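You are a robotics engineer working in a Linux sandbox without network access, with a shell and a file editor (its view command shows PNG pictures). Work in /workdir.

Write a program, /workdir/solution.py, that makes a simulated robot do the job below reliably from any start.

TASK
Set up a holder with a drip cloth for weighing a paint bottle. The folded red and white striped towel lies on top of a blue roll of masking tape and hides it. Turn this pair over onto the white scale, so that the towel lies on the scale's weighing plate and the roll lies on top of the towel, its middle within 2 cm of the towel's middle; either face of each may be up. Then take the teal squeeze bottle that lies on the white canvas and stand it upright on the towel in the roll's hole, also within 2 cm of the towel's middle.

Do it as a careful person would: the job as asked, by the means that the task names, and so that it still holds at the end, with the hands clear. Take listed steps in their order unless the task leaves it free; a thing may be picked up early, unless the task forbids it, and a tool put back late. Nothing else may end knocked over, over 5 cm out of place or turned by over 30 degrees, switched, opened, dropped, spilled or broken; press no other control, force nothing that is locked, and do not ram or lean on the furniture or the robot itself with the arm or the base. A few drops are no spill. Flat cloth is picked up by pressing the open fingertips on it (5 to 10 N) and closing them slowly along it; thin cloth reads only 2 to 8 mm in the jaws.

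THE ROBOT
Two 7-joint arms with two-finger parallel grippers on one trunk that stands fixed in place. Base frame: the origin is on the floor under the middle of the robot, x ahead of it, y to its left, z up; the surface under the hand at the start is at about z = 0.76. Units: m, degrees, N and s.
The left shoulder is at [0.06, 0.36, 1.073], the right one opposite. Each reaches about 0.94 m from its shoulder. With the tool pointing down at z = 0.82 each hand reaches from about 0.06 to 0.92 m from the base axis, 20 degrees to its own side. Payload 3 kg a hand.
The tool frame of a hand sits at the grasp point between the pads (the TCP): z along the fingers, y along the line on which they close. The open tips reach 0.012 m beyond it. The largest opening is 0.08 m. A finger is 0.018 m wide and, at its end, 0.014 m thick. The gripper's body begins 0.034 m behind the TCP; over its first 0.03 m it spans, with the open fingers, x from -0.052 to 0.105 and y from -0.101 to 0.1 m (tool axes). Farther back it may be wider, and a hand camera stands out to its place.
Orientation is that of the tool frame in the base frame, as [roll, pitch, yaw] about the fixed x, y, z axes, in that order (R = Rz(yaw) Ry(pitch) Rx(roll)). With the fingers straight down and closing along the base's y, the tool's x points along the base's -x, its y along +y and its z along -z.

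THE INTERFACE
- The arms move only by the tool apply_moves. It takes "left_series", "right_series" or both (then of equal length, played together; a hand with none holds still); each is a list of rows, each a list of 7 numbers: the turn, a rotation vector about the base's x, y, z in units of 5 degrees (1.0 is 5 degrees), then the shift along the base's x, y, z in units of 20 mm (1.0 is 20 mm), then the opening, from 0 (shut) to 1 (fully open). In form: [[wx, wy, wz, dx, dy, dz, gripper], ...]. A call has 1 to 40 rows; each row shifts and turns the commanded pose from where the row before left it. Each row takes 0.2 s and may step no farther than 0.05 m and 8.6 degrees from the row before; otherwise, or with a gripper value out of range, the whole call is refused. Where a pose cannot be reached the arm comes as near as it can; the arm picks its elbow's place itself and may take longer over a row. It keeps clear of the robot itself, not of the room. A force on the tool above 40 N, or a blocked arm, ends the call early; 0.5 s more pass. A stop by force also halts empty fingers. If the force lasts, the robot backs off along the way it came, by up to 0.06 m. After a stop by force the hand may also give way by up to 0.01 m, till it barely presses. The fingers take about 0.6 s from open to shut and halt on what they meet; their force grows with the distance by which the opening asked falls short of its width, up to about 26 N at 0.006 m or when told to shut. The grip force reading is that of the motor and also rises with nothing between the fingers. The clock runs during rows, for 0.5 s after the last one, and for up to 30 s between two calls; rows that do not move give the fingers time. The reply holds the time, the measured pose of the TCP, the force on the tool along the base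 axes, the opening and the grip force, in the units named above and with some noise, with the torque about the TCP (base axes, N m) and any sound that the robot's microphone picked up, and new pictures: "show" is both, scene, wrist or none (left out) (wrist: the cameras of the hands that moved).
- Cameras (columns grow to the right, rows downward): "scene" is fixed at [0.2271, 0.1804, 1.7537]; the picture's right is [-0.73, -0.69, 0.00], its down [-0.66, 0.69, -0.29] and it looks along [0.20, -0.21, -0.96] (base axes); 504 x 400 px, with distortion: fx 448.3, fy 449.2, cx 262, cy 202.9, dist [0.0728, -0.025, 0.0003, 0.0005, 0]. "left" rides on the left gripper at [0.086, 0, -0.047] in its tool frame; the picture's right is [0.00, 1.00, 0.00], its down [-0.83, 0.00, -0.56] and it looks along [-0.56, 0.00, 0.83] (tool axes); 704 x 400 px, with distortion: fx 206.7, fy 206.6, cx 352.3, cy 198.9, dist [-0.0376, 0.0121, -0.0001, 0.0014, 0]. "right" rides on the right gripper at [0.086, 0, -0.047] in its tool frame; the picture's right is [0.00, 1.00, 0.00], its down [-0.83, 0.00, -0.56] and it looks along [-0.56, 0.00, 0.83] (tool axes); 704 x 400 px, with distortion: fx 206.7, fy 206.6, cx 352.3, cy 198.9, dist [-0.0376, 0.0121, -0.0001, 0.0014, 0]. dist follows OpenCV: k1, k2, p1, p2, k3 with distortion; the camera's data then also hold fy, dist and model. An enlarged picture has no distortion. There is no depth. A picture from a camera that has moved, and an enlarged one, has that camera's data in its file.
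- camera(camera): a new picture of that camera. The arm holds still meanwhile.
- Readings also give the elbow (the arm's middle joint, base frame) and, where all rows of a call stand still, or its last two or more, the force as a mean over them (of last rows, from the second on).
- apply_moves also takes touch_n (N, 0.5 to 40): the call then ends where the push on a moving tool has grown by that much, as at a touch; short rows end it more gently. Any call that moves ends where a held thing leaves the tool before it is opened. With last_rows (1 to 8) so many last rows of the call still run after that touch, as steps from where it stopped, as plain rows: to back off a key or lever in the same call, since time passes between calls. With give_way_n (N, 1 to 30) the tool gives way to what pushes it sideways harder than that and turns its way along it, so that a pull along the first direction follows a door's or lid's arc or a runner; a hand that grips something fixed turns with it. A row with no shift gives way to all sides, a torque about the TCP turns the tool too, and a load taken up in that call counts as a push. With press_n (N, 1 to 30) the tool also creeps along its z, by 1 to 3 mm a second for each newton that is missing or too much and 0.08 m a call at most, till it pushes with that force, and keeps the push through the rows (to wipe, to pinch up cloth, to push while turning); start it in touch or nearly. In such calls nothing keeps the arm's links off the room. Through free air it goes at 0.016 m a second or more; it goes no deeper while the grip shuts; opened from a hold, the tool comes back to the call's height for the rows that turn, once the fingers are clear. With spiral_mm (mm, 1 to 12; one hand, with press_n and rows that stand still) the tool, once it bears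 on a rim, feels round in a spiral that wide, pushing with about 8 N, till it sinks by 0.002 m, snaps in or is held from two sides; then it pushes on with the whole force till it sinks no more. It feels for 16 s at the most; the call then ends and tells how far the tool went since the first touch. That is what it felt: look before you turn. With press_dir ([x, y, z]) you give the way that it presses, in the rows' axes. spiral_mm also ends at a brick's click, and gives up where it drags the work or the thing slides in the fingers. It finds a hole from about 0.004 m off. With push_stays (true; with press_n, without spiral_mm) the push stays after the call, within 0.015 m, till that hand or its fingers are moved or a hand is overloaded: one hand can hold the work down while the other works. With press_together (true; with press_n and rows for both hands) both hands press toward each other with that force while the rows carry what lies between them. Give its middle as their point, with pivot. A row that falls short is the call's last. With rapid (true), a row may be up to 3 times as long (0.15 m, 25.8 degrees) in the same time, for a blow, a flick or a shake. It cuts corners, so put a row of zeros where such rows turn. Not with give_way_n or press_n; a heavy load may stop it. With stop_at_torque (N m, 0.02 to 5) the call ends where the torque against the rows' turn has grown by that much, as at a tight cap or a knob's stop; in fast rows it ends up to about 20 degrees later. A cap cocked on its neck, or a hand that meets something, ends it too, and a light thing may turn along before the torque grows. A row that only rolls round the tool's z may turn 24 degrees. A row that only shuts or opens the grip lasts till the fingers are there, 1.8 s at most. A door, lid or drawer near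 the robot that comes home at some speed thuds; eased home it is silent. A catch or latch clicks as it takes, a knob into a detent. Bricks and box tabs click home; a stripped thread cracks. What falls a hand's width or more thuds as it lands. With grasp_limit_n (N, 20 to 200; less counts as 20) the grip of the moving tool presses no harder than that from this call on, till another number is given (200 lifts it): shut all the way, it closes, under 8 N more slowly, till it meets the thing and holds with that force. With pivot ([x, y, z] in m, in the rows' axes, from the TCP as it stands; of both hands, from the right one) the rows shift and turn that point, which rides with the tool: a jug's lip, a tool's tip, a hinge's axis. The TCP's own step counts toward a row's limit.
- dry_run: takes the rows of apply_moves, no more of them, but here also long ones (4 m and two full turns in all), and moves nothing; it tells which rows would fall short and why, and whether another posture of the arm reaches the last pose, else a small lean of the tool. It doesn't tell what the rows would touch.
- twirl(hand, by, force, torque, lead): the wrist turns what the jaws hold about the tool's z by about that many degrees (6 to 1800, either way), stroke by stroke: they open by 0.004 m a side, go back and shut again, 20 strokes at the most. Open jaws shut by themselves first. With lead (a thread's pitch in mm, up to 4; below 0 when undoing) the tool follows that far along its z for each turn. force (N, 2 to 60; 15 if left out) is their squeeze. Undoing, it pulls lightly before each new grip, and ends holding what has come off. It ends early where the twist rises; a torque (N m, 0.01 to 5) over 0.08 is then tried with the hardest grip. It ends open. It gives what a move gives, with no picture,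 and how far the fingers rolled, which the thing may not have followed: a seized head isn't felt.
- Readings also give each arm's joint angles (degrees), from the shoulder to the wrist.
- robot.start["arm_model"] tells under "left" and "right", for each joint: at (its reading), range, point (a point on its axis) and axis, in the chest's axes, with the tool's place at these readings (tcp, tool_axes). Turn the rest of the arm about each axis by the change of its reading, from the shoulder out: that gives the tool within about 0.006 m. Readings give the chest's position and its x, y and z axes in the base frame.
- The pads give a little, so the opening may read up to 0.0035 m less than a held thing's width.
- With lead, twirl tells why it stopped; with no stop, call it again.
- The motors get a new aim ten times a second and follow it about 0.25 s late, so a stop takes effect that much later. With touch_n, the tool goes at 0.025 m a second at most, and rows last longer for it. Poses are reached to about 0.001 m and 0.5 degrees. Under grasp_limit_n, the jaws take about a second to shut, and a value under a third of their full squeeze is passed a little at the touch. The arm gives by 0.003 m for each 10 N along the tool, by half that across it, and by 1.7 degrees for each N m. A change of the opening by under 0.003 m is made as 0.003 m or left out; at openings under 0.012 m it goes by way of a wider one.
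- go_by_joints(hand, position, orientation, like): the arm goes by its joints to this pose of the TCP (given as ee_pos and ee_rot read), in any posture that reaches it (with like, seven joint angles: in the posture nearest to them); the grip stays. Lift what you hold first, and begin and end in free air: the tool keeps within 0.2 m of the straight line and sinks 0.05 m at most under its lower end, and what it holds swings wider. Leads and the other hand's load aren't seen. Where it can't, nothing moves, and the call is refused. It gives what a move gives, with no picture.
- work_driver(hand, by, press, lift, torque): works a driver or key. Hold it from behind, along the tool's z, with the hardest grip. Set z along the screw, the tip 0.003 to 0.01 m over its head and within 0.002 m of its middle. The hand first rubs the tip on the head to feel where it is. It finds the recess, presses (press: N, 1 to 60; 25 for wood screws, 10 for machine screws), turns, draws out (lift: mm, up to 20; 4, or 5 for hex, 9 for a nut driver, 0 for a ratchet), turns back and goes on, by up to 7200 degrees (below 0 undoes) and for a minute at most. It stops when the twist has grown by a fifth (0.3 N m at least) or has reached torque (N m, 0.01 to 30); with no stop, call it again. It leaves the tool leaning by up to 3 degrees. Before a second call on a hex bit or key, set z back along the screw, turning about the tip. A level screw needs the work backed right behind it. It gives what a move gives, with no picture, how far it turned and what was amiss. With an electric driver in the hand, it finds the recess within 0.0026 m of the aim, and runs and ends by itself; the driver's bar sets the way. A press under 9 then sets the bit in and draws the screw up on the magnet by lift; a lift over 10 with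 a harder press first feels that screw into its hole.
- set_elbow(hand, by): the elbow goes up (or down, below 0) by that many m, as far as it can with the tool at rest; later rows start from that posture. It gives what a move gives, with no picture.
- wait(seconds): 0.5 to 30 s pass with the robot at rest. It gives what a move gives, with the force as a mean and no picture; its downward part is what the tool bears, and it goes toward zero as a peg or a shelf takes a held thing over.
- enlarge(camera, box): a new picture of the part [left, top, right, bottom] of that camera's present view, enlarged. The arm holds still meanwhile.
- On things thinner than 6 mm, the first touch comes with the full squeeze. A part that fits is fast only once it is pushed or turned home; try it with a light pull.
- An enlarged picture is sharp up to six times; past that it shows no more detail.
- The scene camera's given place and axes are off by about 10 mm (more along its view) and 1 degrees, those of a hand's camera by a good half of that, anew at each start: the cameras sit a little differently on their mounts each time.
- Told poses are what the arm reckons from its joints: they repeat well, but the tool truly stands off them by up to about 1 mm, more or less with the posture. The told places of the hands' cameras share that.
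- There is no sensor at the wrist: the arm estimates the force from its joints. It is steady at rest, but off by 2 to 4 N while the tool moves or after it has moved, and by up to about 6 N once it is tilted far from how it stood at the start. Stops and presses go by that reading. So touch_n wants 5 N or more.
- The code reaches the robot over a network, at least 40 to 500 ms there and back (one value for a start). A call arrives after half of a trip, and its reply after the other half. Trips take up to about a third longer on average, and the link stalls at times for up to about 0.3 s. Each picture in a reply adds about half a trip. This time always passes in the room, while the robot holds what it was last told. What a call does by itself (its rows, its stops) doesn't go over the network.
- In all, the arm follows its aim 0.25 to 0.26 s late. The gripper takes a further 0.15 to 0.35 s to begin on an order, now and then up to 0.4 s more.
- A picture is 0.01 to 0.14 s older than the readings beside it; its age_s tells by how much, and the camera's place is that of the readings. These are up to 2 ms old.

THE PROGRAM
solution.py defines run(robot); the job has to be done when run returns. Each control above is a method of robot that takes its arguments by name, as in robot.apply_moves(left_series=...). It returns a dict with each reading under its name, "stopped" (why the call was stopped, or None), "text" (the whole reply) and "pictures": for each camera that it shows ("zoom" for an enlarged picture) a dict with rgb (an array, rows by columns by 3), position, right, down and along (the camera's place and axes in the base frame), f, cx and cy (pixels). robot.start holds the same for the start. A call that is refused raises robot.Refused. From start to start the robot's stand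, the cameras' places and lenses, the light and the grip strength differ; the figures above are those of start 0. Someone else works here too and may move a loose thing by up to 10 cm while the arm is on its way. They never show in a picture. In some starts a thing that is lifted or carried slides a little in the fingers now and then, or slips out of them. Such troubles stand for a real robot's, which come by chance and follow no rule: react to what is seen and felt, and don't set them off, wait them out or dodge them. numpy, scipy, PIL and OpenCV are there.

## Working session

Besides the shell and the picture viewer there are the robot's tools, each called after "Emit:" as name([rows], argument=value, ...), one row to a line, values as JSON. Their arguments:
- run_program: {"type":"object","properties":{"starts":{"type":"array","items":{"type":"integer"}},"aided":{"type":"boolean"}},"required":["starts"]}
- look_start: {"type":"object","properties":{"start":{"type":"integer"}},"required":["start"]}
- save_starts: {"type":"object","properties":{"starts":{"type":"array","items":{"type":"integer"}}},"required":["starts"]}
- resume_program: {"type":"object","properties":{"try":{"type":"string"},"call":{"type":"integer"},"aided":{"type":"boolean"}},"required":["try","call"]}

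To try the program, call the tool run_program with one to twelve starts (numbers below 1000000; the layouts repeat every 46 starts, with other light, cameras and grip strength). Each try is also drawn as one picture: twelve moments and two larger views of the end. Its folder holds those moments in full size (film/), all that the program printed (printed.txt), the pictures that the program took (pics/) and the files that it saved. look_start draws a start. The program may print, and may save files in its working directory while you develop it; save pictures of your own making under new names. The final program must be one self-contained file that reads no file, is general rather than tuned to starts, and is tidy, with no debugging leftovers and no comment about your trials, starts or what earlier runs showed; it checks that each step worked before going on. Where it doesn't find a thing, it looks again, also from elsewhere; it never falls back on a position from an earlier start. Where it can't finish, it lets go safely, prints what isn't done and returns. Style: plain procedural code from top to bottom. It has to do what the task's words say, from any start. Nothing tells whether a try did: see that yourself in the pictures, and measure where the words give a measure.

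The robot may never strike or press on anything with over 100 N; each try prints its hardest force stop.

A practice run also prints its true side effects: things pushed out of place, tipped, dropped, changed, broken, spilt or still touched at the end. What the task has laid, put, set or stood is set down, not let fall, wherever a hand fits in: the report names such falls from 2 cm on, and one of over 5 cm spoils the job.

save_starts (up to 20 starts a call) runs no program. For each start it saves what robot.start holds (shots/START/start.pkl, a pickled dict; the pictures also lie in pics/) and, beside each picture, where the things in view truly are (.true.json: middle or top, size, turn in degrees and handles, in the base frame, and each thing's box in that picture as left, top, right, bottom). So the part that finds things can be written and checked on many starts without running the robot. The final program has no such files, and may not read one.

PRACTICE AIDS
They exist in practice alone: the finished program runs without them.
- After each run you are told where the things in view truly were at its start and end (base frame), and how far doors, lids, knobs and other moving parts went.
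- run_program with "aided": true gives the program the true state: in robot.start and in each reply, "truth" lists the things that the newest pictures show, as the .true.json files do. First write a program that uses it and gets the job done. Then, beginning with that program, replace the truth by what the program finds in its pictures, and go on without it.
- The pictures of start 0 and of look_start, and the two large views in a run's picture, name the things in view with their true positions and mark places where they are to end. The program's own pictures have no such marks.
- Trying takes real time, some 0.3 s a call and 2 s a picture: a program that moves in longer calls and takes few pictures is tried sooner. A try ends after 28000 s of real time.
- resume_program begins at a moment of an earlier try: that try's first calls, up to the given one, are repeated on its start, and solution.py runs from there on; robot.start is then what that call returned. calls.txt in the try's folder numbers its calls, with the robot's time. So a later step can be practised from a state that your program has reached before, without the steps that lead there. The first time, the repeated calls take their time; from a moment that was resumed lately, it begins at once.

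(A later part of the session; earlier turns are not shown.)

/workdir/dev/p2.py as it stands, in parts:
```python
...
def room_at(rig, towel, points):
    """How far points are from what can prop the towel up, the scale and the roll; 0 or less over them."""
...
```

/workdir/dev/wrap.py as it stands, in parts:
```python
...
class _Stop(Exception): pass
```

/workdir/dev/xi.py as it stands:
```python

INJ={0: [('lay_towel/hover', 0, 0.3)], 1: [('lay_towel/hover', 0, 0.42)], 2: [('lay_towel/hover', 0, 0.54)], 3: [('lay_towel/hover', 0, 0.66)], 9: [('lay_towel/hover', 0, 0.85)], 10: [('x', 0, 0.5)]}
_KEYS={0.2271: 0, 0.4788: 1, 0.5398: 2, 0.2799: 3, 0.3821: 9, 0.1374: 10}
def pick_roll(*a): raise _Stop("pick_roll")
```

```bash
cd /workdir/dev; sed -n 1,480p p2.py
```

```text
# ---------------------------------------------------------------- the arms

HOME = np.array([0.5, 0.2, TABLE + 0.37])
HOME_JOINTS = [20, 5, 0, 120, 0, 60, 20]


class Setback(Exception):
    """A step went wrong; let go, look again and carry on from what is there."""


def hand_axes(yaw, tilt=0.0, side=0.0):
    """Fingers down, then leaned: tilt away from the hand's camera, side along the closing line."""
    return turn(Z, yaw) @ turn(Y, -tilt) @ turn(X, side) @ np.diag([-1.0, 1.0, -1.0])


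def left_yaw(axes):
    """The hand's yaw, counted within the left wrist's range."""
    return wrap(heading(axes[:, 1]) - 90 + 70) - 70


def pose(rig, hand="left"):
    reply = rig["reply"]
    return (np.array(reply[hand + "_ee_pos"]),
            Rotation.from_euler("xyz", reply[hand + "_ee_rot"], degrees=True).as_matrix())


def shifted(rig, shift):
    position, axes = pose(rig)
    return position + shift, axes


def gap(rig, hand="left"):
    return rig["reply"][hand + "_finger_gap"]


def rows_between(start, end, opening, step, angle):
    spin = Rotation.from_matrix(end[1] @ start[1].T).as_rotvec(degrees=True)
    shift = end[0] - start[0]
    count = int(np.ceil(max(1, np.linalg.norm(shift) / step, np.linalg.norm(spin) / angle)))
    return [[*map(float, spin / count / 5), *map(float, shift / count / 0.02), float(opening)]] * count


def rows_through(rig, places, step=0.035, angle=7, hand="left"):
    """Rows through (position, axes) places; a long turn of the left hand goes the way that its wrist allows."""
    rows, last = [], pose(rig, hand)
    for place in places:
        swing = left_yaw(place[1]) - left_yaw(last[1])
        if hand == "left" and abs(swing) > 120:
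            halfway = ((last[0] + place[0]) / 2, turn(Z, swing / 2) @ last[1])
            rows += rows_between(last, halfway, rig["opening"][hand], step, angle)
            last = halfway
        rows += rows_between(last, place, rig["opening"][hand], step, angle)
        last = place
    return rows


def play(rig, rows, hand="left", **options):
    """Run rows; gives the reason if they were stopped."""
    for first in range(0, len(rows), 40):
        rig["reply"] = rig["robot"].apply_moves(**{hand + "_series": rows[first:first + 40]}, **options)
        if rig["reply"]["stopped"]:
            break
    return rig["reply"]["stopped"]


def clear_of(place, left_places):
    """The right hand's place, drawn back to the right as far as the left hand needs at its places."""
    corners = np.array([[x, y, z] for x in (-0.052, 0.13) for y in (-0.1, 0.1) for z in (0, -0.2)])
    needed = min((position + corners @ axes.T)[:, 1].min() for position, axes in left_places)
    overlap = (place[0] + corners @ place[1].T)[:, 1].max() + 0.015 - needed
    return place[0] - max(0.0, overlap) * Y, place[1]


def move_right(rig, place):
    if np.linalg.norm(place[0] - pose(rig, "right")[0]) > 0.005:
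        move(rig, place, hand="right")


def move(rig, *places, hand="left", opening=None, step=0.035, angle=7, **options):
    if hand == "left":
        move_right(rig, clear_of(pose(rig, "right"), places))
    if opening is not None:
        rig["opening"][hand] = opening
    rest = [[0, 0, 0, 0, 0, 0, float(rig["opening"][hand])]]
    stopped = play(rig, rows_through(rig, places, step, angle, hand) + rest, hand, **options)
    if stopped:
        raise Setback(stopped)


def arrive(rig, *places, **options):
    """Move the left hand, and make sure that it got there."""
    move(rig, *places, **options)
    (position, axes), (aim, aim_axes) = pose(rig), places[-1]
    if np.linalg.norm(position - aim) > 0.006 or Rotation.from_matrix(axes.T @ aim_axes).magnitude() > 0.07:
        raise Setback("the hand did not reach its place")


def way_to(rig, position, axes):
    """Places that lead there from above: the hand rises before it travels, and sinks after."""
    now, facing = pose(rig)
    high = max(now[2], position[2])
    return (at_height(now, high), facing), (at_height(position, high), axes), (position, axes)


def in_reach(rig, *places):
    return "every row is in reach" in rig["robot"].dry_run(left_series=rows_through(rig, places, 0.15, 30))["text"]


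def set_fingers(rig, opening, rows=2):
    """Open or shut the left hand gradually."""
    steps = list(np.linspace(rig["opening"]["left"], opening, rows + 1)[1:]) + [opening] * 3
    rig["opening"]["left"] = opening
    play(rig, [[0, 0, 0, 0, 0, 0, float(value)] for value in steps])


def check_grip(rig, thing):
    least, most = {"towel": (0.006, 0.04), "roll": (0.01, 0.03), "bottle": (0.033, 0.05)}[thing]
    if not least < gap(rig) < most:
        raise Setback("the %s is not in the fingers (gap %.0f mm)" % (thing, 1000 * gap(rig)))


def feel_down(rig, lowest, step=0.001):
    """Creep down until something bears the hand or its load; False if nothing did above the height lowest."""
    position, axes = pose(rig)
    return bool(play(rig, rows_through(rig, [(at_height(position, lowest), axes)], step), touch_n=5))


def by_joints(rig, position, axes, like):
    """Go through free air into the posture nearest to like; by plain rows where that is refused."""
    try:
        rig["reply"] = rig["robot"].go_by_joints(
            hand="left", position=position.tolist(), like=like,
            orientation=Rotation.from_matrix(axes).as_euler("xyz", degrees=True).tolist())
    except rig["robot"].Refused:
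        play(rig, rows_through(rig, [(position, axes)]))


def withdraw(rig):
    """Draw the left hand back along its fingers, lift it away and bring the arm to its ordinary posture."""
    position, axes = pose(rig)
    back = position - 0.05 * axes[:, 2] + 0.01 * Z
    play(rig, rows_through(rig, [(back, axes)], 0.01))
    play(rig, rows_through(rig, [(at_height(back, HOME[2] - 0.07), axes), (HOME, axes)]))
    by_joints(rig, HOME, hand_axes(0), HOME_JOINTS)


def let_go(rig):
    """Set down whatever is still held, open the fingers and take the hand away."""
    set_fingers(rig, rig["opening"]["left"])
    if rig["opening"]["left"] == 0 and gap(rig) > 0.004:
        feel_down(rig, TABLE + 0.015, 0.002)
        set_fingers(rig, min(1.0, (gap(rig) + 0.025) / 0.08))
    withdraw(rig)


# ---------------------------------------------------------------- looking

OVERVIEWS = [(0.42, 0.05, 1.1), (0.52, 0.2, 1.12), (0.5, 0.0, 1.16), (0.36, 0.25, 1.14), (0.62, 0.1, 1.18)]


def look(rig, hand="left"):
    return make_view(rig["robot"].camera(camera=hand)["pictures"][hand], rig["mount"][hand])


def camera_at(position, axes):
    """The place of the hand that puts its camera at this position."""
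    return position - axes @ [0.086, 0, -0.047], axes


def look_down(rig, camera, yaw=0.0, tilt=-25.0):
    """A picture from the left camera at this position."""
    move(rig, *way_to(rig, *camera_at(np.array(camera), hand_axes(yaw, tilt))), opening=1.0)
    return look(rig)


def calibrate(rig, hand, places):
    """Find the hand camera's offset, with the bare table behind the fingers."""
    for x, y in places:
        move(rig, camera_at(np.array([x, y, TABLE + 0.34]), hand_axes(0, -30)), hand=hand)
        mount = measure_mount(look(rig, hand), gap(rig, hand))
        if mount is not None:
            rig["mount"][hand] = mount
            return


def search(rig, thing, see):
    """Look from one place after another until see(view) finds the thing."""
    for camera in OVERVIEWS:
        found = see(look_down(rig, camera))
        if found:
            return found
    raise Setback("the %s is not to be seen" % thing)


def look_closely(rig, thing, see, found):
    """Look from straight above the thing, following it if it is no longer there."""
    for _ in range(4):
        aim = found["middle"]
        found = see(look_down(rig, aim + 0.21 * Z)) or search(rig, thing, see)
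        if apart(found["middle"], aim) < 0.025:
            return found
    raise Setback("the %s does not stay in sight" % thing)


# ---------------------------------------------------------------- the scale

def on_scale(rig, point):
    """From the frame of the weighing plate to the base frame."""
    return rig["scale"]["middle"] + turn(Z, rig["scale"]["yaw"]) @ point


def from_scale(rig, point):
    return turn(Z, -rig["scale"]["yaw"]) @ (point - rig["scale"]["middle"])


def post_watcher(rig):
    """Hold the right camera beside the scale, where it sees under the left hand."""
    move_right(rig, clear_of(camera_at(rig["scale"]["middle"] + [0, -0.33, 0.21], hand_axes(90, 22)), [pose(rig)]))


def follow_scale(rig, view):
    """Whether the view shows that the scale has been moved; its new place is kept."""
    seen = see_scale(view)
    if seen is None or seen["score"] < 0.8 or not 0.015 < apart(seen["button"], rig["scale"]["button"]) < 0.16:
        return False
    rig["scale"] = seen
    return True


def inspect_scale(rig):
    """A view from above the scale, wherever it now is."""
    for _ in range(3):
        view = look_down(rig, rig["scale"]["middle"] + [0, 0.02, 0.3])
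        if not follow_scale(rig, view):
            break
    post_watcher(rig)
    return view


def hover(rig, point, axes):
    """Carry the left hand to a point in the plate's frame, and follow if the scale is moved meanwhile."""
    for _ in range(4):
        arrive(rig, (on_scale(rig, point), axes), step=0.02)
        post_watcher(rig)
        if not follow_scale(rig, look(rig, "right")):
            break


# ---------------------------------------------------------------- the towel

def edge_point(towel, yaw, aside):
    """On the towel's edge that faces yaw + 90 degrees, this far along it from its middle."""
    axes = turn(Z, yaw)
    points = (towel["red"] - towel["middle"]) @ axes
    off_line = np.abs(points[:, 0] - aside)
    return towel["middle"] + axes @ [aside, points[off_line < off_line.min() + 0.025, 1].max() + 0.008, 0]


def room_at(rig, towel, points):
    """How far points are from what can prop the towel up, the scale and the roll; 0 or less over them."""
    local = (np.vstack([towel["middle"], points]) - on_scale(rig, [0, SCALE_END - 0.1, 0])) @ turn(Z, rig["scale"]["yaw"])
    room = np.linalg.norm(np.maximum(np.abs(local[:, :2]) - [SCALE_SIDE, 0.1], 0), axis=1)
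    roll = towel["middle"]
    if towel["blue"]:
        blue = towel["blue"][0] - roll
        way = unit(at_height(blue.mean(0), 0))
        roll = roll + way * ((blue @ way).max() - ROLL_RADIUS)
    elif room[0] < 0.03:
        return room[1:]
    return np.minimum(room[1:], np.linalg.norm((points - roll)[:, :2], axis=1) - ROLL_RADIUS)


def free_edge(rig, towel, far_side):
    """Where a finger fits under the towel, as close as can be to a prop that holds the edge off the table.

    Gives the hand's yaw, the place along that edge, and whether it is propped.
    """
    square = wrap(heading(towel["axes"][:, 0]), 90)
    depths = np.arange(0.002, 0.09, 0.002)
    choices = []
    for yaw, favoured in ((square, not far_side), (square - 90, far_side)):
        axes = turn(Z, yaw)
        for aside in np.linspace(-0.06, 0.06, 13):
            edge = edge_point(towel, yaw, aside)
            finger = room_at(rig, towel, edge + np.array([[-0.009, 0, 0], [0.009, 0, 0]]) @ axes.T).min()
            body = room_at(rig, towel, edge + np.array([[x, 0.06, 0] for x in (-0.04, 0, 0.04)]) @ axes.T).min()
            under = room_at(rig, towel, edge - np.outer(depths, axes[:, 1]))
            overhang = depths[np.argmax(under <= 0)] if under.min() <= 0 else 0.09 + under.min()
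            cramped = max(0.0, 0.015 - finger) + max(0.0, 0.005 - body)
            cost = overhang + 0.3 * abs(aside) + 10 * cramped + (0 if favoured else 0.02)
            choices.append((cost, yaw, aside, cramped < 0.002 and overhang < 0.06))
    return min(choices)[1:]


def nudge_towel(rig, towel):
    """Push the towel away from the robot with shut fingers, until its far edge juts out beyond the scale's side."""
    yaw = wrap(rig["scale"]["yaw"], 180) - 90
    way, axes = turn(Z, yaw) @ Y, hand_axes(yaw)
    overhang = (edge_point(towel, yaw, 0) - rig["scale"]["middle"]) @ way - SCALE_SIDE
    level = SCALE_TOP if -0.135 < from_scale(rig, towel["middle"])[1] < SCALE_END + 0.017 else TABLE + 0.005
    touch = at_height(edge_point(towel, yaw + 180, 0), level + 0.0145) - 0.012 * way
    arrive(rig, *way_to(rig, touch - 0.015 * way + 0.05 * Z, axes), opening=0.0)
    arrive(rig, (touch - 0.015 * way, axes), (touch + max(0.015, 0.024 - overhang) * way, axes), step=0.005, touch_n=10)
    move(rig, shifted(rig, -0.01 * way), shifted(rig, 0.08 * Z))


def scoop_towel(rig, towel, far_side):
    """Slide one finger under a free edge and shut the other on top; gives the grip's place along the edge."""
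    towel = look_closely(rig, "towel", see_towel, towel)
    for _ in range(3):
        yaw, aside, propped = free_edge(rig, towel, far_side)
        print("DBG edge", yaw, aside, propped, edge_point(towel, yaw, aside), towel["middle"], towel["miss"])
        if not propped and from_scale(rig, towel["middle"])[0] < 0.03:
            nudge_towel(rig, towel)
            towel = look_closely(rig, "towel", see_towel, towel)
            yaw, aside, propped = free_edge(rig, towel, far_side)
            print("DBG edge", yaw, aside, propped, edge_point(towel, yaw, aside), towel["middle"], towel["miss"])
        outward, axes = turn(Z, yaw) @ Y, hand_axes(yaw, 0, -47)
        grasp = at_height(edge_point(towel, yaw, aside), TABLE + 0.05) - 0.03 * outward
        arrive(rig, *way_to(rig, grasp + 0.035 * outward + 0.08 * Z, axes))
        seen = see_towel(look(rig))
        print("DBG via", seen and (seen["middle"] - towel["middle"], seen["miss"]))
        if seen and apart(seen["middle"], towel["middle"]) < 0.015 + 2 * towel["miss"]:
            break
        towel = look_closely(rig, "towel", see_towel, seen or towel)
    else:
        raise Setback("the towel does not stay in sight")
    arrive(rig, (grasp + 0.035 * outward, axes), (grasp, axes), step=0.01, touch_n=12)
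    set_fingers(rig, 0, rows=4)
    check_grip(rig, "towel")
    move(rig, (at_height(grasp - 0.01 * outward, TABLE + 0.11), axes),
         (at_height(grasp - 0.03 * outward, TABLE + 0.185), axes), step=0.015)
    check_grip(rig, "towel")
    return aside


def lay_towel(rig, aside):
    """Carry the towel over edge first, touch its hanging end down on the plate, and draw the held edge back and down."""
    def place(along, z, side):
        return on_scale(rig, [along, -aside, z]), hand_axes(rig["scale"]["yaw"] - 90, 0, -side)

    hover(rig, [-0.015, -aside, 0.167], hand_axes(rig["scale"]["yaw"] - 90, 0, -50))
    check_grip(rig, "towel")
    move(rig, place(-0.028, 0.162, 50), place(-0.03, 0.146, 50), place(0, 0.136, 50), place(0.028, 0.115, 50),
         place(0.051, 0.082, 45), place(0.062, 0.046, 40), step=0.008)
    check_grip(rig, "towel")
    set_fingers(rig, 0.5, rows=1)
    move(rig, place(0.089, 0.042, 32), step=0.005, angle=2)
    move(rig, place(0.118, 0.125, 0))


# ---------------------------------------------------------------- the roll

def pick_roll(rig, roll):
    """Take the roll by its wall; gives the way from its middle to the fingers, with the hand at yaw 0."""
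    def see(view):
        return see_roll(view, roll["middle"][2])

    roll = look_closely(rig, "roll", see, roll)
    for _ in range(4):
        way = unit(at_height(roll["middle"] - rig["scale"]["middle"], 0))
        if roll["middle"][2] > TABLE + ROLL_HEIGHT / 2 + 0.008 and apart(roll["middle"], rig["scale"]["middle"]) < 0.17:
            way = -way  # it lies or leans on the scale, so this side is the higher one
        axes = hand_axes(wrap(heading(way) - 90, 180))
        arrive(rig, *way_to(rig, roll["middle"] + ROLL_WALL * way + 0.06 * Z, axes), opening=0.7)
        seen = see(look(rig)) or look_closely(rig, "roll", see, roll)
        steady = apart(seen["middle"], roll["middle"]) < 0.007
        roll = seen
        if steady:
            break
    else:
        raise Setback("the roll does not stay in sight")
    arrive(rig, *way_to(rig, roll["middle"] + ROLL_WALL * way + 0.035 * Z, axes), opening=0.7)
    if feel_down(rig, TABLE + ROLL_HEIGHT / 2 + 0.0035, 0.002):
        move(rig, shifted(rig, 0.004 * Z))
    set_fingers(rig, 0)
    check_grip(rig, "roll")
    return ROLL_WALL * np.sign(way @ axes[:, 1]) * Y


def set_roll(rig, wall, target, level):
    """Set the held roll down on this level with its middle on the target, which is given in the plate's frame."""
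    position, axes = pose(rig)
    high = TOWEL_TOP + ROLL_HEIGHT / 2 + 0.04
    move(rig, (at_height(position, high), axes), step=0.015)
    hover(rig, at_height(target + wall, high - SCALE_TOP), hand_axes(rig["scale"]["yaw"]))
    check_grip(rig, "roll")
    feel_down(rig, level + ROLL_HEIGHT / 2 - 0.0025)
    check_grip(rig, "roll")
    set_fingers(rig, 0.5)
    move(rig, shifted(rig, 0.06 * Z))


# ---------------------------------------------------------------- the bottle

NEAR = [(0.5, 0.05), (0.45, 0.25)]
FAR = [(0.78, 0.1), (0.75, 0.28), (0.75, -0.1)]


def rise_of(bottle):
    """Degrees by which the cap points up: 0 when it lies, 90 when it stands."""
    rise = np.degrees(np.arcsin(np.clip(bottle["axes"][2, 2], -1, 1)))
    return 0.0 if abs(rise) < 8 else 90.0 if rise > 78 else rise


def face(rig, outward):
    """Turn the left hand's camera to the far side of the fingers or to the near side, with the arm well set for it."""
    position, axes = pose(rig)
    if outward != (left_yaw(axes) < -90):
        move(rig, (at_height(position, max(position[2], TABLE + 0.32)), axes), opening=1.0)
        if outward:
            by_joints(rig, np.array([0.7, 0.1, TABLE + 0.32]), hand_axes(-180, -40), [25, 25, 0, 100, 0, 30, -155])
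        else:
            by_joints(rig, HOME, hand_axes(0), HOME_JOINTS)


def find_bottle(rig, places):
    """Look for the bottle with two views from each place, and again from above it if it shows only off to the side."""
    for x, y in places:
        for _ in range(3):
            face(rig, x > 0.62)
            yaw, tilt = (-180, -40) if x > 0.62 else (0, -25)
            bottle = see_bottle([look_down(rig, (x, y + side, TABLE + 0.41), yaw, tilt) for side in (-0.07, 0.07)])
            print("DBG found", bottle and (bottle["middle"], bottle["axes"][:, 2], bottle["miss"]))
            if bottle is None or apart(bottle["middle"], (x, y)) < 0.15 and bottle["miss"] < 0.002:
                break
            x, y = np.clip(bottle["middle"][:2], [0.35, -0.2], [0.85, 0.4])
        if bottle and bottle["miss"] < 0.004:
            face(rig, True)
            return bottle
    raise Setback("the teal bottle is not to be seen")


def bottle_grasp(bottle, along, yaw, tilt):
    """The hand's place for a grip this far toward the cap; tilt is the hand's tilt when the bottle lies."""
    rise = rise_of(bottle)
    yaw = yaw if rise == 90 else heading(bottle["axes"][:, 2]) - 180
    return bottle["middle"] + along * bottle["axes"][:, 2] + 0.0015 * Z, hand_axes(yaw, tilt - rise)


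def grip_bottle(rig, bottle, along, tilts):
    """Shut the fingers on the bottle with the first tilt in reach; gives that tilt and its place in the hand."""
    for _ in range(4):
        for yaw, tilt in [(yaw, max(tilt, rise_of(bottle) - 70)) for tilt in tilts for yaw in (-190, -165, -140, -210)]:
            grasp, axes = bottle_grasp(bottle, along, yaw, tilt)
            way = way_to(rig, grasp - 0.08 * axes[:, 2], axes)
            if in_reach(rig, *way, (grasp, axes)):
                break
        else:
            raise Setback("the bottle is out of reach")
        arrive(rig, *way[:2], (way[2][0] + 0.04 * Z, axes), opening=0.85)
        arrive(rig, way[2], touch_n=12)
        seen = fit([look(rig)], "bottle", bottle["middle"], bottle["axes"], [0.05, 0.05, 0.005, 0, 0, 30])
        print("DBG close", seen and (seen["middle"], seen["axes"][:, 2], seen["miss"]))
        if seen is None or seen["miss"] > 0.004:
            raise Setback("the bottle is no longer where it was")
        steady = np.linalg.norm(seen["middle"] - bottle["middle"]) < 0.012
        bottle = seen
        if steady:
            break
    grasp, axes = bottle_grasp(bottle, along, yaw, tilt)
    arrive(rig, (grasp - 0.06 * axes[:, 2], axes), (grasp, axes), step=0.01, touch_n=12)
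    set_fingers(rig, 0)
    check_grip(rig, "bottle")
    return tilt, axes.T @ (bottle["middle"] - grasp), axes.T @ bottle["axes"]


def fetch_bottle(rig, bottle, spot):
    """Lay the bottle on a free spot of the table, cap away from the robot, where the hand can take it for standing."""
    outward = bottle["axes"][0, 2]
    tilt, offset, _ = grip_bottle(rig, bottle, -0.012, [min(20, -30 * outward), min(20, -50 * outward), 0])
    position, axes = pose(rig)
    high = max(position[2] + 0.02, TABLE + 0.13) + 0.04 * (rise_of(bottle) != 0)
    lying = hand_axes(-180, tilt)
    seat = at_height(spot, TABLE + BOTTLE_RADIUS) - lying @ offset
    move(rig, (at_height(position, high), axes), step=0.01)
    move(rig, (at_height(seat + 0.03 * X, high), lying), step=0.025)
    arrive(rig, (seat + 0.025 * Z, lying), step=0.02)
```

```bash
cd /workdir/dev; sed -n 480,600p p2.py; cat wrap.py; cat inj.py; cat mk.sh; cat ev.py
```

```text
    arrive(rig, (seat + 0.025 * Z, lying), step=0.02)
    check_grip(rig, "bottle")
    feel_down(rig, seat[2] - 0.012)
    check_grip(rig, "bottle")
    set_fingers(rig, 0.85)
    move(rig, shifted(rig, 0.08 * Z))
    return {"middle": at_height(spot, TABLE + BOTTLE_RADIUS), "axes": turn(Y, 90)}


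def stand_bottle(rig, bottle, target):
    """Turn the bottle upright and set it down on the target, which is given in the plate's frame."""
    _, offset, held_axes = grip_bottle(rig, bottle, 0.014, [20])
    position, axes = pose(rig)
    upright = hand_axes(-190, -70)
    high = TOWEL_TOP + ROLL_HEIGHT + BOTTLE_HALF + 0.044
    move(rig, (position + 0.035 * Z, axes), step=0.015)
    move(rig, (at_height(position, high), upright), step=0.02, angle=5)
    hover(rig, at_height(target, high - SCALE_TOP), upright)
    check_grip(rig, "bottle")

    # The right camera shows how far it has slid or swung in the fingers.
    position, axes = pose(rig)
    seen = fit([look(rig, "right")], "bottle", position + axes @ offset, axes @ held_axes, [0.05, 0.002, 0.05, 1, 60, 0])
    print("DBG held", seen and (seen["middle"], seen["axes"][:, 2], seen["miss"]), position + axes @ offset)
    if seen is None:
        seen = {"middle": position + axes @ offset, "axes": axes @ held_axes}
    lean = np.degrees(np.arctan2(seen["axes"][0, 2], seen["axes"][2, 2]))
    right = turn(axes[:, 1], np.clip(lean, -15, 20))
    seat = on_scale(rig, at_height(target, TOWEL_THICK + BOTTLE_HALF)) - right @ (seen["middle"] - position)
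    arrive(rig, (at_height(seat, position[2]), right @ axes), (seat + 0.015 * Z, right @ axes), step=0.01)
    check_grip(rig, "bottle")
    feel_down(rig, seat[2] - 0.012)
    set_fingers(rig, 1.0)
    withdraw(rig)


def stands_on(views, towel):
    """Whether the views show the bottle upright on the towel's middle."""
    bottle = fit(views, "bottle", at_height(towel["middle"], TOWEL_TOP + BOTTLE_HALF), np.eye(3),
                 [0.03, 0.03, 0.02, 20, 20, 0])
    print("DBG stood", bottle and (bottle["middle"], bottle["axes"][:, 2], bottle["miss"]))
    return (bottle is not None and bottle["miss"] < 0.004 and rise_of(bottle) == 90
            and apart(bottle["middle"], towel["middle"]) < 0.015 and bottle["middle"][2] < TOWEL_TOP + BOTTLE_HALF + 0.015)


# ---------------------------------------------------------------- the job

STEPS = ["the towel on the scale", "the roll on the towel", "the bottle in the roll"]


def next_step(rig, job):
    """Look at the scale and do the first step that is still open; True when none is.

    job["placed"] counts the things that the hand has set down in their places; one that fell there does not count.
    """
    if rig["scale"] is None:
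        calibrate(rig, "right", [(0.42, -0.28), (0.38, -0.32), (0.46, -0.25)])
        calibrate(rig, "left", [(0.42, 0.08), (0.38, 0.12), (0.46, 0.16)])
        rig["scale"] = search(rig, "scale", see_scale)
    view = inspect_scale(rig)
    towel = see_towel(view, TOWEL_TOP - TOWEL_THICK / 2) or search(rig, "towel", see_towel)
    roll = see_roll(view, TOWEL_TOP)
    print("DBG scale", rig["scale"]["middle"], rig["scale"]["yaw"], "towel", towel["middle"], towel["miss"], "roll", roll and (roll["middle"], roll["miss"]))
    target = from_scale(rig, towel["middle"])
    spot = at_height(rig["scale"]["middle"] + [0.11, 0.23, 0], TABLE)

    if apart(target, (0, 0)) > 0.04 or (not job["roll_taken"] and (apart(target, (0, 0)) > 0.025 or towel["miss"] > 0.005)):
        job["placed"] = 0
    if roll and apart(roll["middle"], towel["middle"]) > (0.015 if job["bottle_near"] else 0.01):
        job["placed"] = min(job["placed"], 1)

    if job["placed"] < 2 and job["bottle_near"]:
        fetch_bottle(rig, find_bottle(rig, NEAR + FAR), spot + 0.08 * X)
        job["bottle_near"] = False
    elif job["placed"] == 0 and job["roll_taken"] and roll and apart(roll["middle"], towel["middle"]) < 0.12:
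        set_roll(rig, pick_roll(rig, roll), np.array([0.0, 0.28, 0.0]), TABLE)
        job["roll_taken"] = False
    elif job["placed"] == 0:
        job["scoops"] += 1
        if job["scoops"] > 3: raise _Stop("scoops")  # DBG
        lay_towel(rig, scoop_towel(rig, towel, job["scoops"] % 3 != 0))
        job["placed"] = 1
    elif job["placed"] == 1:
        job["roll_taken"] = True
        roll = roll or search(rig, "roll", lambda v: see_roll(v, TOWEL_TOP))
        set_roll(rig, pick_roll(rig, roll), target, TOWEL_TOP)
        job["placed"] = 2
    elif job["placed"] == 3 and roll and stands_on([view, look(rig, "right")], towel):
        return True
    else:
        job["placed"] = 2
        bottle = find_bottle(rig, NEAR + FAR if job["bottle_near"] else FAR + NEAR)
        job["bottle_near"] = True
        if rise_of(bottle) != 90:
            bottle = fetch_bottle(rig, bottle, spot)
        stand_bottle(rig, bottle, (target + from_scale(rig, roll["middle"])) / 2 if roll else target)
        job["placed"] = 3
    return False


def run(robot):
    rig = {"robot": robot, "reply": robot.start, "opening": {"left": 1.0, "right": 1.0},
           "mount": {"left": np.zeros(4), "right": np.zeros(4)}, "scale": None}
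    job = {"placed": 0, "scoops": 0, "roll_taken": False, "bottle_near": False}
    for _ in range(12):
        try:
            if next_step(rig, job):
                withdraw(rig)
                print("Done.")
                return
        except (Setback, robot.Refused) as setback:
            print("Setback:", setback)
            let_go(rig)
    withdraw(rig)
    print("Not done:", ", ".join(STEPS[min(job["placed"], 2):]))


# ======== DEV WRAPPER
import pickle as _pk, sys as _sys, os as _os, traceback as _tb, builtins as _bi
np.set_printoptions(precision=4, suppress=True, linewidth=200, legacy='1.25')
_LOG=[];_TXT=[]
_NM={'folded tea towel':'towel','masking tape':'roll','teal paint bottle':'bottle','white paint scale':'scale'}
def print(*a):
    s=' '.join(str(x) for x in a); _TXT.append(s)
    if not s.startswith(('DBG',' ')): _bi.print(s.replace('; the commanded pose is now the measured one','')[:130])
class _Spy:
    def __init__(s,r):
        s._r=r; s.start=r.start; s._last={}; s._n=0; s._truth(r.start,'start'); s._gap=0.08; s._inj=None
        if 'INJ' in globals():
            p=r.start['pictures']['scene']; key=round(float(p['position'][0]),4)
            s._inj=[list(x) for x in INJ[_KEYS[key]]]; print('INJ',s._inj)
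    def _truth(s,r,who):
        t=r.get('truth')
        if not t: return None
        if isinstance(t,dict): t=t.get('things',t)
        T={x['name']:x for x in t}
        for n,k in _NM.items():
            if n in T:
                v=np.r_[np.array(T[n]['centre'])*1000,T[n]['yaw'],T[n]['tilt']]
                if k not in s._last or np.abs(v-s._last[k]).max()>2.5:
                    print('    TRUE',k,v.round().astype(int)); s._last[k]=v
        return T
    def __getattr__(s,name):
        f=getattr(s._r,name)
        if not callable(f) or isinstance(f,type): return f
        def g(**k):
            who='/'.join(x.name for x in _tb.extract_stack()[:-1] if x.name in globals() and x.name not in('run','_run','play','move','arrive','look','place_towel','next_step'))
            r=None
            if s._inj and name=='apply_moves' and who==s._inj[0][0] and 'left_series' in k and k['left_series'][0][6]==0 and 0.005<s._gap<0.05:
                s._inj[0][1]-=1
                if s._inj[0][1]<0:
                    rows=k['left_series']; n=max(1,int((len(rows)-1)*s._inj[0][2])-1); o=(s._gap+0.012)/0.08; s._inj.pop(0)
                    f(left_series=rows[:n]+[x[:6]+[o] for x in (rows+rows[-1:]*3)[n:n+3]]+[[0]*6+[o]]*2)
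                    r=dict(f(left_series=[[0]*7]*2)); r['stopped']='INJECTED'; s._n+=1
            if r is None: r=f(**k)
            s._n+=1
            if name=='camera':
                c=k['camera']; print('  #%d pic%d %s %s'%(s._n,len(_LOG),c,who)); T=s._truth(r,who); p=dict(r['pictures'][c]); p['rgb']=cv2.imencode('.png',p['rgb'])[1]
                _LOG.append(dict(tag=who,cam=c,pic=p,truth=T,n=s._n))
            elif name=='dry_run':
                if 'every row' not in r['text']: print('  #%d dry'%s._n,r['text'][:150])
            else:
                h='right' if 'right_series' in k and 'left_series' not in k else 'left'; s._gap=r['left_finger_gap']
                print('  #%d t%.0f %s %s'%(s._n,r['clock'],h[0],who),np.round(np.array(r[h+'_ee_pos'])*1000).astype(int),'F',np.round(r[h+'_wrist_force']).astype(int),'g%.1f'%(1000*r[h+'_finger_gap']),(r['stopped'] or '').replace('stopped in ','').replace('(left hand): the','')[:50],'q',str(np.round(r[h+'_joint angles']).astype(int).tolist()).replace(' ',''))
            return r
        return g
_run=run
def run(robot):
    try: _run(_Spy(robot))
    except _Stop as e: print('STOP',e)
    except Exception: print(_tb.format_exc()[-190:]); _TXT.append(_tb.format_exc())
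    finally:
        _pk.dump(_LOG,open('log.pkl','wb')); open('log.txt','w').write('\n'.join(_TXT)+'\n')
class _Stop(Exception): pass
# inj.py "start:phase,nth,frac[;...]" ... [stop=fn]  -> writes xi.py
import sys,pickle
I={};K={};stop=None
for a in sys.argv[1:]:
    if a.startswith('stop='): stop=a[5:]; continue
    s,r=a.split(':'); s=int(s)
    I[s]=[(x.split(',')[0],int(x.split(',')[1]),float(x.split(',')[2])) for x in r.split(';')]
    K[round(float(pickle.load(open(f'/workdir/shots/{s}/start.pkl','rb'))['pictures']['scene']['position'][0]),4)]=s
assert len(K)==len(I)
t=f'\nINJ={I!r}\n_KEYS={K!r}\n'
if stop: t+=f'def {stop}(*a): raise _Stop("{stop}")\n'
open('xi.py','w').write(t)
#!/bin/bash
cd /workdir/dev; cat p1.py p2.py "$@" wrap.py > ../solution.py; python3 -m py_compile ../solution.py && echo ok
import sys,glob,re
# brief event listing: TRUE lines with their picture tags, setbacks, unexpected stops
for d in sorted(glob.glob('/workdir/runs/%s_start*'%sys.argv[1]),key=lambda s:int(s.split('start')[-1])):
    if len(sys.argv)>2 and d.split('start')[-1] not in sys.argv[2:]: continue
    tag='start'; out=[]; first={}
    for l in open(d+'/log.txt'):
        l=l.rstrip()
        m=re.match(r'  #(\d+) pic(\d+) \w+ ?(\w*)',l)
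        if m: tag=m[3][:9]+m[2]
        elif l.startswith('    TRUE'):
            k=l.split()[1]; v=[int(x) for x in re.findall(r'-?\d+',l)]
            if k not in first: first[k]=v
            if tag!='start' and not tag.startswith('calib'):
                o=first['scale']; out.append('%s:%s(%d,%d,%d|%d,%d)'%(tag,k[0].upper(),v[0]-o[0],v[1]-o[1]-18,v[2],v[3],v[4]))
        elif l.startswith('Setback') or 'Error' in l or 'towel off' in l or l.startswith('Not'): out.append('<<'+l[:110]+'>>')
    print(d.split('_')[-1],' '.join(out))
```

```bash
cd /workdir; grep -v "^  #.*calib" runs/038_start9/log.txt | cut -c1-190 | sed -n 1,110p
```

```text
    TRUE towel [400 150 793 -90   0]
    TRUE bottle [824  92 870 -91  90]
    TRUE scale [ 415 -120  769    0    0]
INJ [['lay_towel/hover', 0, 0.85]]
    TRUE roll [400 150 772 -90   0]
  #5 t7 l search/look_down [ 478   50 1021] F [0 4 0] g80.0  q [16,11,17,110,10,81,30]
  #6 pic2 left search/look_down
  #7 t9 r inspect_scale/look_down/move_right [ 471 -298 1016] F [ 0 -1  0] g80.0  q [11,0,-4,125,3,85,6]
  #8 t11 l inspect_scale/look_down [475 -81 999] F [ 1  3 -1] g80.0  q [25,26,20,94,9,80,42]
  #9 pic3 left inspect_scale/look_down
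  #10 t16 r inspect_scale/post_watcher/move_right [ 417 -334  977] F [ 0 -1  0] g80.0  q [21,-27,-26,160,15,47,-103]
DBG scale [ 0.4166 -0.1018  0.778 ] -1.5 towel [0.401  0.1492 0.7895] 0.0011280448306363077 roll None
  #11 t19 l scoop_towel/look_closely/look_down [459 149 921] F [1 3 0] g80.0  q [11,9,13,129,9,66,19]
  #12 pic4 left scoop_towel/look_closely/look_down
DBG edge -89.5878207098961 0.0 True [0.488  0.15   0.7922] [0.4003 0.1493 0.7922] 0.0007995943193632678
  #13 t24 l scoop_towel [493 150 890] F [4 2 1] g80.0  q [1,31,20,106,7,89,-69]
  #14 pic5 left scoop_towel
DBG via (array([0.0033, 0.0026, 0.0009]), 0.0014528838847191522)
  #15 t30 l scoop_towel [458 150 810] F [4 2 1] g80.0  q [2,36,20,113,6,77,-70]
  #16 t33 l scoop_towel/set_fingers [458 150 811] F [2 3 3] g19.8  q [2,36,20,112,6,78,-70]
  #17 t36 l scoop_towel [428 150 944] F [ 2  2 -1] g17.8  q [-1,17,24,119,12,89,-70]
  #19 t42 l lay_towel/hover [ 401 -101  945] F [0 3 2] g0.0 INJECTED q [18,40,31,89,15,92,-47]
Setback: INJECTED
  #20 t43 l let_go/set_fingers [ 401 -101  945] F [0 3 2] g0.0  q [18,40,31,89,15,92,-47]
  #21 t45 l let_go/withdraw [ 440 -102  988] F [ 0  4 -1] g0.0  q [19,42,30,78,14,101,-45]
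  #22 t49 l let_go/withdraw [ 500  200 1130] F [1 2 1] g0.0  q [-6,18,24,89,8,122,-70]
  #23 t52 l let_go/withdraw/by_joints [ 500  200 1130] F [ 1 -1  1] g0.0  q [18,-16,2,127,0,69,20]
  #24 t56 l inspect_scale/look_down [475 -82 999] F [-1  2  1] g80.0  q [30,26,14,93,12,80,40]
  #25 pic6 left inspect_scale/look_down
    TRUE towel [ 375  -58  771 -105    3]
DBG scale [ 0.4166 -0.1018  0.778 ] -1.5 towel [ 0.3735 -0.0594  0.7841] 0.0075629435676174825 roll (array([0.4031, 0.149 , 0.7714]), 0.0002506342851578218)
  #26 t59 l scoop_towel/look_closely/look_down [431 -60 915] F [ 1  0 -1] g80.0  q [31,24,14,109,12,66,37]
  #27 pic7 left scoop_towel/look_closely/look_down
DBG edge -14.090792373682802 0.0 True [0.3997 0.0113 0.7913] [ 0.3816 -0.0611  0.7913] 0.01027785069689022
  #28 t63 l scoop_towel [402  16 890] F [ 1 -3  2] g80.0  q [14,9,22,143,80,41,-48]
  #29 pic8 left scoop_towel
DBG via (array([-0.0164,  0.0003,  0.0016]), 0.00767636427002962)
  #30 t67 l scoop_towel [400  16 830] F [-1 -3  2] g80.0 row 8  force on the tool changed by as much as was q [17,19,20,140,86,37,-58]
Setback: stopped in row 8 (left hand): the force on the tool changed by as much as was asked; the commanded pose now lies on the row's line, as far along as the tool got
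  #31 t69 l let_go/set_fingers [400  16 830] F [-1 -3  2] g80.0  q [17,19,20,140,86,37,-58]
  #32 t71 l let_go/withdraw [409  52 873] F [ 0 -4  0] g80.0  q [14,10,17,144,79,43,-52]
  #33 t74 l let_go/withdraw [ 499  200 1130] F [-1 -3  2] g80.0  q [2,-12,1,129,47,80,-27]
  #34 t76 l let_go/withdraw/by_joints [ 500  200 1130] F [0 2 0] g80.0  q [19,-16,1,127,0,68,20]
  #35 t80 l inspect_scale/look_down [474 -82 999] F [2 2 0] g80.0  q [30,26,13,93,11,80,40]
  #36 pic9 left inspect_scale/look_down
DBG scale [ 0.4166 -0.1018  0.778 ] -1.5 towel [ 0.3726 -0.0597  0.7841] 0.007895909824084722 roll (array([0.4033, 0.1493, 0.7713]), 0.00029638106118782235)
  #37 t83 l scoop_towel/look_closely/look_down [431 -60 915] F [ 2  2 -1] g80.0  q [31,24,14,109,12,67,37]
  #38 pic10 left scoop_towel/look_closely/look_down
DBG edge -14.226644001688044 0.0 True [0.4003 0.0112 0.7912] [ 0.3818 -0.0617  0.7912] 0.010169011775570391
  #39 t86 l scoop_towel [401  16 890] F [ 1 -1  1] g80.0  q [14,8,22,143,80,40,-48]
  #40 pic11 left scoop_towel
DBG via (array([-0.017 ,  0.0005,  0.002 ]), 0.007854863986457317)
  #41 t90 l scoop_towel [401  16 830] F [-1 -2  4] g80.0 row 8  force on the tool changed by as much as was q [14,19,22,140,85,37,-58]
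Setback: stopped in row 8 (left hand): the force on the tool changed by as much as was asked; the commanded pose now lies on the row's line, as far along as the tool got
  #42 t92 l let_go/set_fingers [401  16 830] F [-1 -2  2] g80.0  q [14,19,22,140,85,37,-58]
  #43 t94 l let_go/withdraw [411  52 873] F [ 0 -3  0] g80.0  q [11,10,20,144,78,43,-52]
  #44 t98 l let_go/withdraw [ 500  200 1131] F [ 0 -2  0] g80.0  q [-1,-12,3,128,47,81,-28]
  #45 t100 l let_go/withdraw/by_joints [ 500  200 1130] F [0 2 0] g80.0  q [20,-16,0,127,0,69,20]
  #46 t104 l inspect_scale/look_down [475 -82 999] F [0 2 2] g80.0  q [31,25,13,93,12,80,40]
  #47 pic12 left inspect_scale/look_down
DBG scale [ 0.4166 -0.1018  0.778 ] -1.5 towel [ 0.3734 -0.0595  0.7842] 0.007681124247712732 roll (array([0.404 , 0.1496, 0.7713]), 0.0003209508702074208)
STOP scoops
```

```bash
cd /workdir/dev; cp p2.py p2_d.py; python3 - <<'E'
s=open('p2.py').read()
s=s.replace("""            body = room_at(rig, towel, edge + np.array([[x, 0.06, 0] for x in (-0.04, 0, 0.04)]) @ axes.T).min()
""","""            body = room_at(rig, towel, edge + sweep @ axes.T).min()
""")
s=s.replace("""    depths = np.arange(0.002, 0.09, 0.002)
    choices = []
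""","""    depths = np.arange(0.002, 0.09, 0.002)
    sweep = np.array([[x, y, 0] for x in (-0.04, 0, 0.04) for y in (0.06, 0.1)])  # where the gripper's body comes lowest
    choices = []
""")
s=s.replace("""        if job["scoops"] > 3: raise _Stop("scoops")  # DBG
""","""        if job["scoops"] > 4: raise _Stop("scoops")  # DBG
""")
open('p2.py','w').write(s)
E
python3 inj.py "9:lay_towel/hover,0,0.85" "5:stand_bottle/hover,0,0.4" "6:stand_bottle/hover,0,0.7" "7:stand_bottle/hover,0,0.99" "8:stand_bottle/hover,0,0.85" "10:stand_bottle,2,0.5" && ./mk.sh xi.py
```

```text
ok
```

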